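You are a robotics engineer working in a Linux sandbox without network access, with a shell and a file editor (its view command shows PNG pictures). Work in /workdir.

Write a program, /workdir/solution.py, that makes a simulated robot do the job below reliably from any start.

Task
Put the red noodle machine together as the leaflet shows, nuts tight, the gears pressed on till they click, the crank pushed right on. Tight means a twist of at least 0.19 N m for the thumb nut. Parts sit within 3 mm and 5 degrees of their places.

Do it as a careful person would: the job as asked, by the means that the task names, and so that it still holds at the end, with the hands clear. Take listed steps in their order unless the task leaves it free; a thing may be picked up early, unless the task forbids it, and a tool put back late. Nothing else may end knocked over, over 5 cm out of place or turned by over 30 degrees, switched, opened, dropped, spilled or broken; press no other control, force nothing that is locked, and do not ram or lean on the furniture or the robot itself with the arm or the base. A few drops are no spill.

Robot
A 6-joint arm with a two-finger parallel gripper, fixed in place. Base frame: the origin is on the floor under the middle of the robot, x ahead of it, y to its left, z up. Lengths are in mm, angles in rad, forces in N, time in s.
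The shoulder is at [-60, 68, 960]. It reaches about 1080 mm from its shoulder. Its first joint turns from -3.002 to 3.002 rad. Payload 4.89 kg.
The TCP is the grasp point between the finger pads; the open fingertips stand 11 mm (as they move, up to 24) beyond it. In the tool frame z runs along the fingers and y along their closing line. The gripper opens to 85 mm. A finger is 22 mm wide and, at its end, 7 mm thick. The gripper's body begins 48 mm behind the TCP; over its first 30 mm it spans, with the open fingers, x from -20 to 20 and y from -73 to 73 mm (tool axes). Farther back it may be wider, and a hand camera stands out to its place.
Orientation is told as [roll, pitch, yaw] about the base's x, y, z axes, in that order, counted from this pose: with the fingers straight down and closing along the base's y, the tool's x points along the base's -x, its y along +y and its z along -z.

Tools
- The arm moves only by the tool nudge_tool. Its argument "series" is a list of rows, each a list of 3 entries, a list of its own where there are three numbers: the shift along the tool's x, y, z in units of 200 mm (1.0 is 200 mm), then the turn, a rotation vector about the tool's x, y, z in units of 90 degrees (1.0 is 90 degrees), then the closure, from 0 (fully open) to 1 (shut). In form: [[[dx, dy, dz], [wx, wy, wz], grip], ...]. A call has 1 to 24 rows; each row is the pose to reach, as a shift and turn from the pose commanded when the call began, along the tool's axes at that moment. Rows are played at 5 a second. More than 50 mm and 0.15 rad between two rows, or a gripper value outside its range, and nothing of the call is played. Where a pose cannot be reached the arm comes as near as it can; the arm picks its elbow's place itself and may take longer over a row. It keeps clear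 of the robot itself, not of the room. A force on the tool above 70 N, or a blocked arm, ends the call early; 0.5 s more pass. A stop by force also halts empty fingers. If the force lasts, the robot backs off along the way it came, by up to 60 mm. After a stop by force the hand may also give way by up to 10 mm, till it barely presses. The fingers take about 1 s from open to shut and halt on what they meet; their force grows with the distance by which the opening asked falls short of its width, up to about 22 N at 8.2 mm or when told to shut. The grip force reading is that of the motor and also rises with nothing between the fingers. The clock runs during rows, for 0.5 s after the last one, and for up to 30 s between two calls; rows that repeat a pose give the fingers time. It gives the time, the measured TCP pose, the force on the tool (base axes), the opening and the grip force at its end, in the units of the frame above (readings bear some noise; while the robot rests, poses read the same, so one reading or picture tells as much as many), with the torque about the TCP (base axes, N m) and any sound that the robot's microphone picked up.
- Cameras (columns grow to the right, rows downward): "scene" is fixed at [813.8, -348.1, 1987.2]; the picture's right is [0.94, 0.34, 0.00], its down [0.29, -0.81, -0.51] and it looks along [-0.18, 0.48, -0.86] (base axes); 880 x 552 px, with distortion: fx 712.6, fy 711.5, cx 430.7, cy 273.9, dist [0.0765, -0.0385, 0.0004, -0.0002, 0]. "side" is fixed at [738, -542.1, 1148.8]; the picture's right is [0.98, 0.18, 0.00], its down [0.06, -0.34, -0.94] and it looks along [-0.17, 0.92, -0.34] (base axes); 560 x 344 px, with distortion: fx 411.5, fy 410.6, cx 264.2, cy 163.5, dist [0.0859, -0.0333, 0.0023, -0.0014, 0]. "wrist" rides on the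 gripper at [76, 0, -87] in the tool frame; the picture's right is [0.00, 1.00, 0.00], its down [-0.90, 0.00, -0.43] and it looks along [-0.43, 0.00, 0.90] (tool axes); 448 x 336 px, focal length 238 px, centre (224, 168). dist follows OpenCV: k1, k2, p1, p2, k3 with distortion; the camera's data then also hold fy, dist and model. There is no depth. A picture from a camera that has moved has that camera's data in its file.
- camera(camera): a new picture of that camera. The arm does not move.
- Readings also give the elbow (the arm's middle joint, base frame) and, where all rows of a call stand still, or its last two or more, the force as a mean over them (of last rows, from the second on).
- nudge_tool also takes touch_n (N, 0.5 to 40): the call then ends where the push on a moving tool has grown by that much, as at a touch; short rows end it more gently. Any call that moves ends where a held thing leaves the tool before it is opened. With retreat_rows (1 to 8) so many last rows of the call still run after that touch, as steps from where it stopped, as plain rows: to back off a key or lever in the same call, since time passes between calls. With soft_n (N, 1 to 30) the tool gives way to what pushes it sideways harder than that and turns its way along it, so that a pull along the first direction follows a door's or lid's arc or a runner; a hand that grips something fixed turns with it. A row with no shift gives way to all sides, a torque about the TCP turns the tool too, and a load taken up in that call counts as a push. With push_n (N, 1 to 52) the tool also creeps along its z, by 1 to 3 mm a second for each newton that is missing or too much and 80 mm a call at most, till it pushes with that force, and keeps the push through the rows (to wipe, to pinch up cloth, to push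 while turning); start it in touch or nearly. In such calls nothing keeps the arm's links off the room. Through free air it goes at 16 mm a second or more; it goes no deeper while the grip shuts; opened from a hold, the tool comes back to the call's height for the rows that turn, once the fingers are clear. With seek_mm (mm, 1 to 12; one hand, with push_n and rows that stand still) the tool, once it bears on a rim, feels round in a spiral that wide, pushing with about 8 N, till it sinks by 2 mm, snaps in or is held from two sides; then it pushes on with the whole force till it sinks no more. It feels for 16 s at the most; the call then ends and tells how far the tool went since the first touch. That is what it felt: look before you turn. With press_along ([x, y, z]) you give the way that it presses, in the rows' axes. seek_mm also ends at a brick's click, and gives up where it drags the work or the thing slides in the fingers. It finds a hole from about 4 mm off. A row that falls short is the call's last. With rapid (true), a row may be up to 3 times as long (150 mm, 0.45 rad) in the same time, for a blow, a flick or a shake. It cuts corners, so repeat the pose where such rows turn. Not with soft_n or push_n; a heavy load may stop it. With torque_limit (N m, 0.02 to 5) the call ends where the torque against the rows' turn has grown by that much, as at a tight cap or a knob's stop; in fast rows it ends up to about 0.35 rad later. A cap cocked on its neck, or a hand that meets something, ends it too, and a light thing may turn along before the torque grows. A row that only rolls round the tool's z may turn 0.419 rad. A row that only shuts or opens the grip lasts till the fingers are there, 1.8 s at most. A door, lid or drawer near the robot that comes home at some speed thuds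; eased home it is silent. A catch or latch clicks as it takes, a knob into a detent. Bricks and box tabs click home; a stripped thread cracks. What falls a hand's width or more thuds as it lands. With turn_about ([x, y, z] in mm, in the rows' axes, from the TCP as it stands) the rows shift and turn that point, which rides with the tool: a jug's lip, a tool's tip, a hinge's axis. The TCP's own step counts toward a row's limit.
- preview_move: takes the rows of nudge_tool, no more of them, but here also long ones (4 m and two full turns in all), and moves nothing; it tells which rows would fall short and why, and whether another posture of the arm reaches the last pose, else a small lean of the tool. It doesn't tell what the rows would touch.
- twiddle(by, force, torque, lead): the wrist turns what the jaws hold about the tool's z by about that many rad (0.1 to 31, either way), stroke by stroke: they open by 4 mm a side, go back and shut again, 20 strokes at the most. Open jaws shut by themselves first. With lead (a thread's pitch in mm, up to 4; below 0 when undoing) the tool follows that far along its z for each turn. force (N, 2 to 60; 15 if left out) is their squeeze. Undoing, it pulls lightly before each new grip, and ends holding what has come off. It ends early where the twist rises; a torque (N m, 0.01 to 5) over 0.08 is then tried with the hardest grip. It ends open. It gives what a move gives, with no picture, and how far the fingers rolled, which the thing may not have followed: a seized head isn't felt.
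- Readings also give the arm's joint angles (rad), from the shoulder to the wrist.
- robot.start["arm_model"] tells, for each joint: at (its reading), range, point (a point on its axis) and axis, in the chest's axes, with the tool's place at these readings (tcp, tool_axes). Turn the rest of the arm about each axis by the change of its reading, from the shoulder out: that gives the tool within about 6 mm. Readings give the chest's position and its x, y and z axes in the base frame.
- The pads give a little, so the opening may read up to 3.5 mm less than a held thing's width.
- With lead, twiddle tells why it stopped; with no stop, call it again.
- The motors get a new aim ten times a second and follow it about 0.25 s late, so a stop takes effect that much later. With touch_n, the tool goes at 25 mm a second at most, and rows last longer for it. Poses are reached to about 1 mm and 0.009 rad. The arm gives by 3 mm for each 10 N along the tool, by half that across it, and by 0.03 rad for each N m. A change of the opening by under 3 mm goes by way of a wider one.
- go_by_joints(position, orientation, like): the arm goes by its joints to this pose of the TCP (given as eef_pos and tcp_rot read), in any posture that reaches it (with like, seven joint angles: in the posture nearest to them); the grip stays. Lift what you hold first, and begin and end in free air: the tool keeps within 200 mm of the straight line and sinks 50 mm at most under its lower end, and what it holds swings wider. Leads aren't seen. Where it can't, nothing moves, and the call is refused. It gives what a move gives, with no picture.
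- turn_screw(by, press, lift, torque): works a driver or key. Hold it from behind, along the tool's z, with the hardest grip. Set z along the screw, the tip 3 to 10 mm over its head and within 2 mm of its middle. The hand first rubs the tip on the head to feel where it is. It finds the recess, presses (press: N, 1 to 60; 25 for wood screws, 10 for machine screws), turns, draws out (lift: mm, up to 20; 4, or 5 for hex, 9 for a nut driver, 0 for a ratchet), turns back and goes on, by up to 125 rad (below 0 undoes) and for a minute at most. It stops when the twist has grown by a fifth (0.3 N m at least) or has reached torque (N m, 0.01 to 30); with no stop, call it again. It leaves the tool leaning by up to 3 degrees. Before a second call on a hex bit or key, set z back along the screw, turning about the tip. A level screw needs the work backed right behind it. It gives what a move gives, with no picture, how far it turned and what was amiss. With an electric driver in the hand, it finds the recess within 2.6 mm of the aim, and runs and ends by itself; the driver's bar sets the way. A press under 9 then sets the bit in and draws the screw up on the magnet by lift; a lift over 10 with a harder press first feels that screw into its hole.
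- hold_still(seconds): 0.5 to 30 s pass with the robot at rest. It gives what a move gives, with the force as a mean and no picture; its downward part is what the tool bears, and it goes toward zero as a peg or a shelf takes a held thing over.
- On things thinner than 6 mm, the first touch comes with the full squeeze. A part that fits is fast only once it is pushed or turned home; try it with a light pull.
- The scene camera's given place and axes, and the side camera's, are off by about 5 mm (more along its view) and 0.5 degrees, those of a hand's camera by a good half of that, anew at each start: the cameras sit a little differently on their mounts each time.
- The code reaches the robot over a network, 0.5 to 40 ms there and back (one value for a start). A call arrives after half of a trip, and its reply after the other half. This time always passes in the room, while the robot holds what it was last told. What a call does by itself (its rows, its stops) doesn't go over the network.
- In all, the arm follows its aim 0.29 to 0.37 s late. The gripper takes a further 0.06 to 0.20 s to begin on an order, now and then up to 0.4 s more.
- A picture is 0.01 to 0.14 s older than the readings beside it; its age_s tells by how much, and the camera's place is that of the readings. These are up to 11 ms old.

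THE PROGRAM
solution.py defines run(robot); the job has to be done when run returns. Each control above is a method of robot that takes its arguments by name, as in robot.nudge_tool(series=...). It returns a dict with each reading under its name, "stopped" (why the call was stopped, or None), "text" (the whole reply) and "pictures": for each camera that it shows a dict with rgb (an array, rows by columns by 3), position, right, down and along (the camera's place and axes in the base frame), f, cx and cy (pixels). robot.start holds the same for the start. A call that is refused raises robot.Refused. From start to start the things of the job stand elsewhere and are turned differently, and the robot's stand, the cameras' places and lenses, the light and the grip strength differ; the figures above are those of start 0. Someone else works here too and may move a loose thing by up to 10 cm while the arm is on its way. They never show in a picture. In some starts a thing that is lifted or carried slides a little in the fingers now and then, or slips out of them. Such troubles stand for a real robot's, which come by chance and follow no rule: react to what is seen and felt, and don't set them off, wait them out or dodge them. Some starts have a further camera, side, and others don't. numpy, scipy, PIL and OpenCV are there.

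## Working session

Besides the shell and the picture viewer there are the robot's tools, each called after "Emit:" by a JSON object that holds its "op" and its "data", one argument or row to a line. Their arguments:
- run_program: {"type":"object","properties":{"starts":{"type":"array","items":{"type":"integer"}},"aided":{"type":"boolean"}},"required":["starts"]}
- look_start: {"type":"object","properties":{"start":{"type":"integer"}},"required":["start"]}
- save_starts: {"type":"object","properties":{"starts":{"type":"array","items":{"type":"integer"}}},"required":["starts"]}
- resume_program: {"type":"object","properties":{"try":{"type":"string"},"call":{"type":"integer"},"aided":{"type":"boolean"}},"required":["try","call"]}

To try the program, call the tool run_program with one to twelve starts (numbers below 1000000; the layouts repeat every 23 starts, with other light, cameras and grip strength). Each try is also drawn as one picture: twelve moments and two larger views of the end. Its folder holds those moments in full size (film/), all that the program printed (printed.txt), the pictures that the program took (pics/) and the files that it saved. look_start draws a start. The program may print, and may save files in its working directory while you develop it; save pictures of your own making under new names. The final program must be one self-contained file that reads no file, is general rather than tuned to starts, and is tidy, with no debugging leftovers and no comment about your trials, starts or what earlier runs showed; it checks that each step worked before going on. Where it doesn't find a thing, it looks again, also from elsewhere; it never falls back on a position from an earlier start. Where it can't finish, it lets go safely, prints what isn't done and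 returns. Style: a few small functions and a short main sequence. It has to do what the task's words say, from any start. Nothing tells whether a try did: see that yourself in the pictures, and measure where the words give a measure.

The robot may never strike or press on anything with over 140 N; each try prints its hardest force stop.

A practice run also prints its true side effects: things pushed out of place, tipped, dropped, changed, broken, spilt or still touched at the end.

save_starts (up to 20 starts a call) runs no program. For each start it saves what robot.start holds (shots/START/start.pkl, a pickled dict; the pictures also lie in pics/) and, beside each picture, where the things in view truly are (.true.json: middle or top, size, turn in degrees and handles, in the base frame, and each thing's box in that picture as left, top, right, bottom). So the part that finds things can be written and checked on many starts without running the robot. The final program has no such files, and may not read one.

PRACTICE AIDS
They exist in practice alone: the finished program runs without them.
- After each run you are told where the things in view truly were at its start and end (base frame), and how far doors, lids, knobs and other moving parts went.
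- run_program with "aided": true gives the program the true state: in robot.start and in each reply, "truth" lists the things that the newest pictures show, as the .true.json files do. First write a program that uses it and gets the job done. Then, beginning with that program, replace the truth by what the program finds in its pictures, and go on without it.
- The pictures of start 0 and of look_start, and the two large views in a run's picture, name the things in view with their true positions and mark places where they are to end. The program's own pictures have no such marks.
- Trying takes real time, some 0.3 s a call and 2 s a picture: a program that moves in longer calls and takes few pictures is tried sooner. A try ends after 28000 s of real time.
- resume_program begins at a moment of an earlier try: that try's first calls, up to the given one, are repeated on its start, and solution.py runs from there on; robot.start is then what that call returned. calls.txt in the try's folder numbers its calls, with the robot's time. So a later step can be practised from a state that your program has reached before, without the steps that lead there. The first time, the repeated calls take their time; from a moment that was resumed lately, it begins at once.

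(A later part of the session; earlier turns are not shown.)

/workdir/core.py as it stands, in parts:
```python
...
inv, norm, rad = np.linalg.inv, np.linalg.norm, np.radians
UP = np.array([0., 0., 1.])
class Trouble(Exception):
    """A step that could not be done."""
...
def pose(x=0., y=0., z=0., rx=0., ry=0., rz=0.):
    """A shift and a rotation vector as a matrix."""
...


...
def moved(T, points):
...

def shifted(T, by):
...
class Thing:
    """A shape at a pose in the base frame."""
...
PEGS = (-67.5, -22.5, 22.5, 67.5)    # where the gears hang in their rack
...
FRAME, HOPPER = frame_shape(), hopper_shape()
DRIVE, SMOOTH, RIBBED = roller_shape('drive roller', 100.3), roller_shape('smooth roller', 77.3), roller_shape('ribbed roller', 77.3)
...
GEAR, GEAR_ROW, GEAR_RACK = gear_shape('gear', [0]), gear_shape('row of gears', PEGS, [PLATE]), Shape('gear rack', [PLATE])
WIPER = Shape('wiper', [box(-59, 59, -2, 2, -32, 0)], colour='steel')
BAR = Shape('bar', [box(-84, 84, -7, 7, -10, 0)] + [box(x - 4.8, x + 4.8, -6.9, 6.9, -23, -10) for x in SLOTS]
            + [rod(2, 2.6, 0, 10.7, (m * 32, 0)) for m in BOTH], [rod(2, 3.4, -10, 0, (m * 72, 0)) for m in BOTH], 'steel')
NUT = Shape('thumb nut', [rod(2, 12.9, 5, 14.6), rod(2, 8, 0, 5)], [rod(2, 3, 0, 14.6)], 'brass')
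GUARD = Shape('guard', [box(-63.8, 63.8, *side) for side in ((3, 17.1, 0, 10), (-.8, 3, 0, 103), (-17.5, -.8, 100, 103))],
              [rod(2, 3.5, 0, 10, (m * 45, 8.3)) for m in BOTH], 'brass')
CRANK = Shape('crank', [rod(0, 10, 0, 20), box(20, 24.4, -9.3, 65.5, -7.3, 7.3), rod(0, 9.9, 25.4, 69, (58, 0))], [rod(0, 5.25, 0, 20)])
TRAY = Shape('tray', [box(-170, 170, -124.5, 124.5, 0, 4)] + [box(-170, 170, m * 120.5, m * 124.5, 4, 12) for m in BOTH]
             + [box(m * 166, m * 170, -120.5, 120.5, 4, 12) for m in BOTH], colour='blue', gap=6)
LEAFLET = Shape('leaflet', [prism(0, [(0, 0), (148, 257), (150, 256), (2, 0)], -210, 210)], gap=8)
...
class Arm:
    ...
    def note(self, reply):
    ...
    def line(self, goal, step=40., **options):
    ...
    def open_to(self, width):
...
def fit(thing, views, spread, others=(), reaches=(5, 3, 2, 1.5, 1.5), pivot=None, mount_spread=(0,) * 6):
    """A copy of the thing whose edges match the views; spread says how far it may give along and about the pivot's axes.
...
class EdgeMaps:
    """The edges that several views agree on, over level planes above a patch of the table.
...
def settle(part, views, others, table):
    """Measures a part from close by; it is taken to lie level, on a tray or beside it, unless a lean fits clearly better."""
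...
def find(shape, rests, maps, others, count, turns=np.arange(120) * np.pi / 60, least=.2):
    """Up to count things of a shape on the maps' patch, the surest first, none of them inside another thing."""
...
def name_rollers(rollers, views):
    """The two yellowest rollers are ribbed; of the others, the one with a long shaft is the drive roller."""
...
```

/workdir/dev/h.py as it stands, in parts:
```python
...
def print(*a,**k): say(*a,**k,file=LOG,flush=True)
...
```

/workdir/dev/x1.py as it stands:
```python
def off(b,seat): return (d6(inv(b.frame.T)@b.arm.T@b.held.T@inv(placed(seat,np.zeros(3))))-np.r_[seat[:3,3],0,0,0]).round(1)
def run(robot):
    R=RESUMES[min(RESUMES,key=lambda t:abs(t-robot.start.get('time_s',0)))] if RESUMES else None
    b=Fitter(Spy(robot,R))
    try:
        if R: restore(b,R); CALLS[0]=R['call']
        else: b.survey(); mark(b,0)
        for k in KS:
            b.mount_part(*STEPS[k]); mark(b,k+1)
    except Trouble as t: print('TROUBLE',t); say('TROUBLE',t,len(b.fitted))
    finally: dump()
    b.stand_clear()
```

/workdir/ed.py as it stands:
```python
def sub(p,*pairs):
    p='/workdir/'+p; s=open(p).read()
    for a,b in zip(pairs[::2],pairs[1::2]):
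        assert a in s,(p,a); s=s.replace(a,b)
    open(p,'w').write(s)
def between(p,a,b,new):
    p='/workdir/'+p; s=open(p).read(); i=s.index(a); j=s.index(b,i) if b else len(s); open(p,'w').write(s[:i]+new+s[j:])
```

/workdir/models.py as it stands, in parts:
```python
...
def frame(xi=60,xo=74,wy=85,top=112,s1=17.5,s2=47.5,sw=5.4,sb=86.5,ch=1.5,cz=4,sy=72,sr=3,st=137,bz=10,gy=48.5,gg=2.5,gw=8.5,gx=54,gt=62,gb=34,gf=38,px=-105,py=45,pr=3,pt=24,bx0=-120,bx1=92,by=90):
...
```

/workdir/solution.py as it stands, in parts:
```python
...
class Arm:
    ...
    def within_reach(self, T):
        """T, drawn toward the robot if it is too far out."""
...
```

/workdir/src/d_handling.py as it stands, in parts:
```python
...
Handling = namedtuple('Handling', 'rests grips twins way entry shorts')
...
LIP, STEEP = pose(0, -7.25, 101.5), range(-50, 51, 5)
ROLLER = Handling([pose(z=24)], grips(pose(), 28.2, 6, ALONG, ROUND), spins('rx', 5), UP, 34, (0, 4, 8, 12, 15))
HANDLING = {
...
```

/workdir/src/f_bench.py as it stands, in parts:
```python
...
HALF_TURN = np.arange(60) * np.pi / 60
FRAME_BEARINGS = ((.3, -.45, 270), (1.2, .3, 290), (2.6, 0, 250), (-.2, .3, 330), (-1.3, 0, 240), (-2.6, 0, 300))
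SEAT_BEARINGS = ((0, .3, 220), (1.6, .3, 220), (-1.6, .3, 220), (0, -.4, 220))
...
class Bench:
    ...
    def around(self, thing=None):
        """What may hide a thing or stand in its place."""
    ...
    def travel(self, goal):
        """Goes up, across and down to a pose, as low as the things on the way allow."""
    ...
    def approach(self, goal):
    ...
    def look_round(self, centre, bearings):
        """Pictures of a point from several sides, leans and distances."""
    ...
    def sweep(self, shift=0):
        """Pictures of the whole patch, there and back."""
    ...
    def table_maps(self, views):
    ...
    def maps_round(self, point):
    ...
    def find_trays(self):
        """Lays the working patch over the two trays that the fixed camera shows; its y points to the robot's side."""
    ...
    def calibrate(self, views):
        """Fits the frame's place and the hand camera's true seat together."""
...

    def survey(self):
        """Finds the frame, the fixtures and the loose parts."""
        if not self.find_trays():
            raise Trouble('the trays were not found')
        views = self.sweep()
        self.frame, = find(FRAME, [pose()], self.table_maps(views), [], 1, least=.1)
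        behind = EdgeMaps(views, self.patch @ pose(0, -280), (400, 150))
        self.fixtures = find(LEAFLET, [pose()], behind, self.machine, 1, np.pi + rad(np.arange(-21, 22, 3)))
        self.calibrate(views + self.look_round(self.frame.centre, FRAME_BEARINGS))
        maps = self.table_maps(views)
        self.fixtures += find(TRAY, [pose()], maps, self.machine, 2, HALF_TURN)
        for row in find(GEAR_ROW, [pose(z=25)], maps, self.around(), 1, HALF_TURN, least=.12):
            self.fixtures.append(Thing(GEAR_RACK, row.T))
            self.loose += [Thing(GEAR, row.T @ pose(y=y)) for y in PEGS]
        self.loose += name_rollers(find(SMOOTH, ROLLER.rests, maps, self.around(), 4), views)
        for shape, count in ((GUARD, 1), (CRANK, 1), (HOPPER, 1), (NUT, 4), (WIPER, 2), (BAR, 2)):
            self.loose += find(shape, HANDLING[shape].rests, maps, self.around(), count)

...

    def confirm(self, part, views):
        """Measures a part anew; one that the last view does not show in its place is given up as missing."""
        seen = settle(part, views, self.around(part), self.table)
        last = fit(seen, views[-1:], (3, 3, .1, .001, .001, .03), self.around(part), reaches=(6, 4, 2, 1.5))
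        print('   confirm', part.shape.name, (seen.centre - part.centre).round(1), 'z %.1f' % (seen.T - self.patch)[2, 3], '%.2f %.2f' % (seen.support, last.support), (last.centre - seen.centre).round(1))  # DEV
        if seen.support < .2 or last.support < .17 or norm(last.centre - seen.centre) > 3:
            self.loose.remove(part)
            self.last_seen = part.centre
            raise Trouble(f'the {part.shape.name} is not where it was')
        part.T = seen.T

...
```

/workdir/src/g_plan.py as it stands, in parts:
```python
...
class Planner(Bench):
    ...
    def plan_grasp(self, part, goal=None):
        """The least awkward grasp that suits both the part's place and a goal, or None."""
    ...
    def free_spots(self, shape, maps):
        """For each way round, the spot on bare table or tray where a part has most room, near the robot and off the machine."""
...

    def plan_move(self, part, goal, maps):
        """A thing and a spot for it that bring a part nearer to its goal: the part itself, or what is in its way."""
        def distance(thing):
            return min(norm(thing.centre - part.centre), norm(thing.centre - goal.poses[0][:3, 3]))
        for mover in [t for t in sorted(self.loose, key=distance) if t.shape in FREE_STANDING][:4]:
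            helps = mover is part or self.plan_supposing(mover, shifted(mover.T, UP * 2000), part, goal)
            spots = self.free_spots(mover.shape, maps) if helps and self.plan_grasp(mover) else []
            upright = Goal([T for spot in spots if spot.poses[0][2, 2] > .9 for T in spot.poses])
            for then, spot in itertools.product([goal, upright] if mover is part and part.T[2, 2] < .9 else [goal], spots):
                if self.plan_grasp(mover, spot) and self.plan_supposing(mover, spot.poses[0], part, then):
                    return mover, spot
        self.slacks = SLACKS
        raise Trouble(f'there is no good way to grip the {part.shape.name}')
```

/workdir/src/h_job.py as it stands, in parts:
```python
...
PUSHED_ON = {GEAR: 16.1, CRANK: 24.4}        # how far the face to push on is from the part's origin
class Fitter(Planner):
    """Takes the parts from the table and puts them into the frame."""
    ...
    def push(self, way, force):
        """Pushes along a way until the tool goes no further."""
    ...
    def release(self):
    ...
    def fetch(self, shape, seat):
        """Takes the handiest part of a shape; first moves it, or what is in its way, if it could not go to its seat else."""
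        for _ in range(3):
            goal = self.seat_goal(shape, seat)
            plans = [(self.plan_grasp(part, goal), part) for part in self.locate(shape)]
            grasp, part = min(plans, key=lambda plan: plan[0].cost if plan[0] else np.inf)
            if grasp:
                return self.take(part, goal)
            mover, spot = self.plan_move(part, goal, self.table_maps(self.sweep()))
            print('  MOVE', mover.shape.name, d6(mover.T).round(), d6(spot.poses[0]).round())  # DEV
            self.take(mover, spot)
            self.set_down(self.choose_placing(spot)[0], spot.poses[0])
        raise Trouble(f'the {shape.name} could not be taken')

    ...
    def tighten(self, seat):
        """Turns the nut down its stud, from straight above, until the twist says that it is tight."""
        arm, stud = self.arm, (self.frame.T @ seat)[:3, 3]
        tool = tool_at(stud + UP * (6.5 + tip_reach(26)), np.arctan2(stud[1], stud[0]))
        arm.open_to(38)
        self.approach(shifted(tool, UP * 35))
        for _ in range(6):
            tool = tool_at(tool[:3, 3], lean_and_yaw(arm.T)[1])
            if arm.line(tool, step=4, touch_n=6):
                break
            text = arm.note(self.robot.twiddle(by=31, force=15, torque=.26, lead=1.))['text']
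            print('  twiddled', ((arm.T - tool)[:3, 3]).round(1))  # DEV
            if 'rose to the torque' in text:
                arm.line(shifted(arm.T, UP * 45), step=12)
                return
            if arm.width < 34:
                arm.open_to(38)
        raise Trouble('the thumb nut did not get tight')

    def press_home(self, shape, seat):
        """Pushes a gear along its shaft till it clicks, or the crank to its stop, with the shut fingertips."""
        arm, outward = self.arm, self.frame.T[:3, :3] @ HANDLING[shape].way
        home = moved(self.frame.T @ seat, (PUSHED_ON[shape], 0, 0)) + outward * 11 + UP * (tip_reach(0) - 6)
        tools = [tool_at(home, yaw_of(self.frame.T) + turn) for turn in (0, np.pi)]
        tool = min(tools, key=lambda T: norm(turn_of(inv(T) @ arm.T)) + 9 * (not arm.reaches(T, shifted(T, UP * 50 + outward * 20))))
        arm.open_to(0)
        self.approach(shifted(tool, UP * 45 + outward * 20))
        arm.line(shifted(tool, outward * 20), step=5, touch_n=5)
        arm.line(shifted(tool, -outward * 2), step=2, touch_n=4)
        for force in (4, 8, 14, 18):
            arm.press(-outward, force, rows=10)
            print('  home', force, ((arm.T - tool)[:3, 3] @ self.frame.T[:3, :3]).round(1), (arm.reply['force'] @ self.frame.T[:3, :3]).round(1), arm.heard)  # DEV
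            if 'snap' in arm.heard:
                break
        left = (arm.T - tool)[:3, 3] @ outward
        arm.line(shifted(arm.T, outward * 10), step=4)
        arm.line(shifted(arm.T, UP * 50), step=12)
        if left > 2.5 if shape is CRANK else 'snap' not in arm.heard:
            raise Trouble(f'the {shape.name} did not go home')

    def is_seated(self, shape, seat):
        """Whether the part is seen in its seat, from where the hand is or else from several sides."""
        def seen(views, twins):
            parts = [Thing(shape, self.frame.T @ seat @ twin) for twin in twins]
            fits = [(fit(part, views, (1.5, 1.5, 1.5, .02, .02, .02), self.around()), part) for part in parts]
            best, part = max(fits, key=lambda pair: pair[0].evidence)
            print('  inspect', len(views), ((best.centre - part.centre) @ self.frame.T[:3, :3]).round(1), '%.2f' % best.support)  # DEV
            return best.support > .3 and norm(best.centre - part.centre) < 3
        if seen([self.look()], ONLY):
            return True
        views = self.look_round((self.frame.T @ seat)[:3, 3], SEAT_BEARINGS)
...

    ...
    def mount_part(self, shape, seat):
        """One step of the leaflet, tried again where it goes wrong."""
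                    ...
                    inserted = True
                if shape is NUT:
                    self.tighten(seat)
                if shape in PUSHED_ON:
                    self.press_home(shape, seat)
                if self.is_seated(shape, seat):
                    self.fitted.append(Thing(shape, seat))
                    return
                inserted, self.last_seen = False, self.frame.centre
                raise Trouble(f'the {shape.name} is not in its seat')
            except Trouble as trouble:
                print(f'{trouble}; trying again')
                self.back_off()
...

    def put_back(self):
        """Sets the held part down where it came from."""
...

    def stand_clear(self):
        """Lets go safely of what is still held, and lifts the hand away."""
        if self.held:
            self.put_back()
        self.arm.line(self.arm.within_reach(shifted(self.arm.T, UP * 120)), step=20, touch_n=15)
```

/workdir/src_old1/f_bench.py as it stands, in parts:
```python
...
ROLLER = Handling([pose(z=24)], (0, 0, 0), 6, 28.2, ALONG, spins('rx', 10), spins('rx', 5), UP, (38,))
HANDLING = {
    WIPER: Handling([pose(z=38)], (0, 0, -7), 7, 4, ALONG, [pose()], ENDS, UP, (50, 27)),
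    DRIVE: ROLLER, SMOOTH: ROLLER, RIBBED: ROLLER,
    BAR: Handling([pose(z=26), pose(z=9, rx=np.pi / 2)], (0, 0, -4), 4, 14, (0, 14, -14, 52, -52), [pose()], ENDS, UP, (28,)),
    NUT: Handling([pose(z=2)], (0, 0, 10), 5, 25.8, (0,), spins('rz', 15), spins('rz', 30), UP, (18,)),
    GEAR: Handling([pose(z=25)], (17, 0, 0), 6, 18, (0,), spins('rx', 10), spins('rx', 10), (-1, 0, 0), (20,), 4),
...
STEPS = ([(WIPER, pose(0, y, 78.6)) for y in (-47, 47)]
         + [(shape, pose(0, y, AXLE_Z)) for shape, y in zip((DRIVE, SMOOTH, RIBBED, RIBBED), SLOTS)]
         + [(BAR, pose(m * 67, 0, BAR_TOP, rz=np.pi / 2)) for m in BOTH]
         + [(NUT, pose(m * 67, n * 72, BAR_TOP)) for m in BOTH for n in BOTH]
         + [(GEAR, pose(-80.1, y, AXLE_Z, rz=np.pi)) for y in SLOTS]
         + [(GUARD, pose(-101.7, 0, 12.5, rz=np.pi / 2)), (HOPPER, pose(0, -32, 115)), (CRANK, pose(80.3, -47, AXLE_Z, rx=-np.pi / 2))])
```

```bash
cd /workdir && python3 - <<'E'
from ed import *
between('src/f_bench.py','    def survey(self):','    def confirm(self','''    def find_frame(self):
        """Finds the trays, and sweeps the table till the frame is seen; gives the pictures."""
        for turn in (.8, -1.6, .8):
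            if self.find_trays():
                break
            self.travel(pose(rz=turn) @ self.arm.T)
        else:
            raise Trouble('the trays were not found')
        for shift in SWEEP_SHIFTS:
            views = self.sweep(shift)
            for self.frame in find(FRAME, [pose()], self.table_maps(views), [], 1, least=.1):
                return views
        raise Trouble('the frame was not found')

    def survey(self):
        """Finds the frame, the fixtures and the loose parts."""
        views = self.find_frame()
        behind = EdgeMaps(views, self.patch @ pose(0, -280), (400, 150))
        self.fixtures = find(LEAFLET, [pose()], behind, self.machine, 1, np.pi + rad(np.arange(-21, 22, 3)))
        self.calibrate(views + self.look_round(self.frame.centre, FRAME_BEARINGS))
        maps = self.table_maps(views)
        self.fixtures += find(TRAY, [pose()], maps, self.machine, 2, HALF_TURN)
        for shift in SWEEP_SHIFTS:
            maps = self.table_maps(self.sweep(shift)) if shift else maps
            rows = find(GEAR_ROW, [pose(z=25)], maps, self.around(), 1, HALF_TURN, least=.12)
            rollers = find(SMOOTH, ROLLER.rests[:1], maps, self.around() + rows, 4)
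            if rows and len(rollers) == 4:
                break
        else:
            raise Trouble('the gears and rollers were not all found')
        self.fixtures.append(Thing(GEAR_RACK, rows[0].T))
        self.loose = [Thing(GEAR, rows[0].T @ pose(y=y)) for y in PEGS] + name_rollers(rollers, maps.views)
        for shape, count in ((GUARD, 1), (CRANK, 1), (HOPPER, 1), (NUT, 4), (WIPER, 2), (BAR, 2)):
            self.loose += find(shape, HANDLING[shape].rests, maps, self.around(), count)

    def search(self, shape):
        """Looks for a missing part where one was last, then all over the table; each guess is checked from close by."""
        for shift in [None] * (self.last_seen is not None) + list(SWEEP_SHIFTS[:2]):
            maps = self.maps_round(self.last_seen) if shift is None else self.table_maps(self.sweep(shift))
            for guess in find(shape, HANDLING[shape].rests, maps, self.around(), 2, least=.25):
                part = settle(guess, self.look_round(guess.centre, SEAT_BEARINGS), self.around(), self.table)
                print('  SEARCH', shape.name, shift, d6(inv(self.patch) @ part.T).round(), '%.2f %.2f' % (guess.support, part.support))  # DEV
                if part.support > .3:
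                    return part
        raise Trouble(f'no {shape.name} was found')

    def locate(self, shape):
        """The loose parts of a shape, at least one."""
        if not any(t.shape is shape for t in self.loose):
            self.loose.append(self.search(shape))
        return [t for t in self.loose if t.shape is shape]

''')
sub('src/f_bench.py','FRAME_BEARINGS = ','SWEEP_SHIFTS = (0, 50, -50)\nFRAME_BEARINGS = ')
sub('src/g_plan.py','def plan_move(self, part, goal, maps):','def plan_move(self, part, goal):',
'''            spots = self.free_spots(mover.shape, maps) if helps and self.plan_grasp(mover) else []
''','''            if not (helps and self.plan_grasp(mover)):
                continue
            maps = maps or self.table_maps(self.sweep())
            spots = self.free_spots(mover.shape, maps)
''','''        for mover in [t''','''        maps = None
        for mover in [t''')
sub('src/h_job.py','self.plan_move(part, goal, self.table_maps(self.sweep()))','self.plan_move(part, goal)',
'if left > 2.5 if shape is CRANK','if abs(left) > 2.5 if shape is CRANK',
'''                if shape is NUT:
                    self.tighten(seat)
                if shape in PUSHED_ON:
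                    self.press_home(shape, seat)
                if self.is_seated(shape, seat):
                    self.fitted.append(Thing(shape, seat))
                    return
                inserted, self.last_seen = False, self.frame.centre
                raise Trouble(f'the {shape.name} is not in its seat')
            except Trouble as trouble:
''','''                fast = self.tighten(seat) if shape is NUT else shape not in PUSHED_ON or self.press_home(shape, seat)
                if not self.is_seated(shape, seat, 3 if fast else 12):
                    inserted, self.last_seen = False, moved(self.frame.T @ seat, shape.centre)
                    raise Trouble(f'the {shape.name} is not in its seat')
                if fast:
                    self.fitted.append(Thing(shape, seat))
                    return
            except (Trouble, self.robot.Refused) as trouble:
''',
'''        if abs(left) > 2.5 if shape is CRANK else 'snap' not in arm.heard:
            raise Trouble(f'the {shape.name} did not go home')
''','''        return abs(left) < 2.5 if shape is CRANK else 'snap' in arm.heard
''',
'''to its stop, with the shut fingertips."""''','''to its stop, with the shut fingertips; tells whether it is home."""''',
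'''until the twist says that it is tight."""''','''until the twist says that it is tight; tells whether it did."""''',
'''        arm.open_to(38)
        self.approach(shifted(tool, UP * 35))
''','''        arm.open_to(38)
        self.approach(shifted(tool, UP * 35))
        tight = False
''',
'''            if arm.line(tool, step=4, touch_n=6):
                break
            text = arm.note(self.robot.twiddle(by=31, force=15, torque=.26, lead=1.))['text']
''','''            if tight or arm.line(tool, step=4, touch_n=6):
                break
            tight = 'rose to the torque' in arm.note(self.robot.twiddle(by=31, force=15, torque=.26, lead=1.))['text']
''',
'''            if 'rose to the torque' in text:
                arm.line(shifted(arm.T, UP * 45), step=12)
                return
            if arm.width < 34:
                arm.open_to(38)
        raise Trouble('the thumb nut did not get tight')
''','''            if arm.width < 34 and not tight:
                arm.open_to(38)
        arm.line(shifted(arm.T, UP * 45), step=12)
        return tight
''',
'''    def is_seated(self, shape, seat):
        """Whether the part is seen in its seat, from where the hand is or else from several sides."""
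        def seen(views, twins):
            parts = [Thing(shape, self.frame.T @ seat @ twin) for twin in twins]
            fits = [(fit(part, views, (1.5, 1.5, 1.5, .02, .02, .02), self.around()), part) for part in parts]
            best, part = max(fits, key=lambda pair: pair[0].evidence)
''','''    def is_seated(self, shape, seat, within):
        """Whether the part is seen so near its seat, from where the hand is or else from several sides."""
        def seen(views, twins):
            seats = [shifted(seat, np.multiply(HANDLING[shape].way, back)) for back in range(0, within, 3)]
            parts = [Thing(shape, self.frame.T @ at @ twin) for at in seats for twin in twins]
            fits = [(fit(part, views, (1.5, 1.5, 1.5, .02, .02, .02), self.around()), part) for part in parts]
            best, part = max(fits, key=lambda pair: pair[0].evidence)
''')
open('src/i_main.py','w').write('''# ---------------------------------------------------------------- the job

def run(robot):
    fitter = Fitter(robot)
    try:
        fitter.survey()
        for shape, seat in STEPS:
            fitter.mount_part(shape, seat)
        print('The noodle machine is put together.')
    except (Trouble, robot.Refused) as trouble:
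        print(f'Stopped, as {trouble}. Not in place:', ', '.join(shape.name for shape, _ in STEPS[len(fitter.fitted):]))
    fitter.stand_clear()
''')
E
grep -h "twiddled" runs/017_start{23,40}/log.txt | head -12; grep -h "inspect" runs/017_start{23,31}/log.txt | tail -6; grep -h -B3 -A3 "inspect 4" runs/017_start*/log.txt | grep inspect
```

```text
  twiddled [ 0.   0.  -2.3]
  twiddled [-0.2 -0.1 -1. ]
  twiddled [ 0.1  0.3 -0.8]
  twiddled [-0.1  0.3 -4.4]
  twiddled [-0.4 -0.  -0.1]
  twiddled [ 0.2  0.2 -0.2]
  twiddled [-0.  -0.2 -2.2]
  twiddled [-0.1  0.4 -2. ]
  twiddled [ 0.2  0.4 -0.3]
  twiddled [ 0.  -0.1 -3. ]
  twiddled [ 0.4  0.2 -0.7]
  twiddled [-0.1  0.2 -0.6]
  inspect 1 [ 1.3 -0.  -0.9] 0.63
  inspect 1 [ 1.2 -0.2 -0.9] 0.57
  inspect 1 [ 1.3  0.  -0.9] 0.62
  inspect 1 [ 0.7 -0.2 -0.1] 0.73
  inspect 1 [ 0.3 -0.1 -1. ] 0.60
  inspect 1 [-0.3  0.3  0.8] 0.49
  inspect 1 [-2.   1.2 -1. ] 0.19
  inspect 4 [-1.1  2.6 -0.2] 0.20
  inspect 1 [-1.3  0.4 -0.5] 0.07
  inspect 4 [-1.7  2.8  1.7] 0.12
  inspect 1 [ 0.2  0.1 -0.6] 0.25
  inspect 4 [-0.2 -0.1 -0.3] 0.34
```

```bash
cd /workdir && python3 - <<'E'
from ed import *
sub('src/f_bench.py','self.travel(pose(rz=turn) @ self.arm.T)','self.arm.line(pose(rz=turn) @ self.arm.T)',
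'''            for self.frame in find(FRAME, [pose()], self.table_maps(views), [], 1, least=.1):
                return views
''','''            frames = find(FRAME, [pose()], self.table_maps(views), [], 1, least=.1)
            if frames:
                self.frame = frames[0]
                return views
''')
sub('src/d_handling.py','ROLLER = Handling([pose(z=24)]','ROLLER = Handling([pose(z=24), pose(z=18)]')
between('src/h_job.py','    def stand_clear',None,'''    def stand_clear(self):
        """Lets go safely of what is still held, and lifts the hand away."""
        try:
            if self.held:
                self.put_back()
        except (Trouble, self.robot.Refused):
            if self.arm.least_width:
                self.arm.least_width = None
                self.push(-UP, 3)
                self.release()
        self.arm.line(self.arm.within_reach(shifted(self.arm.T, UP * 120)), step=20, touch_n=15)
''')
E
cat build.py; python3 mk.py dev/x1.py "range(19)" && python3 -m pyflakes solution.py 2>/dev/null | head; python3 -c "import solution"; python3 tb.py "(1,3,4,6,9,10,13,15)"
```

```text
import sys,glob
s=''.join(open(f).read() for f in sorted(glob.glob('src/*.py')))
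open('core.py','w').write(s)
for f in sys.argv[1:]: s+='\n\n'+open(f).read()
open('solution.py','w').write(s)
1: bar 30 30 7.0 0 14 | crank 14 31 7.0 4 20 | 4s
3: ribbe 0 40 7.0 4 28.2 | NO guard (pick True) | crank 14 31 7.0 4 20 | 6s
4: guard 10 10 7.0 8 20.5 | NO crank (pick True) | 7s
6: guard 10 10 7.0 8 20.5 | crank 25 25 7.0 5 4.4 | 5s
9: hoppe 24 24 7.0 0 46.2 | 3s
10: crank 20 20 7.0 4 4.4 | 4s
13: crank 14 31 7.0 4 20 | 3s
15: crank 20 20 7.0 4 4.4 | 4s
```

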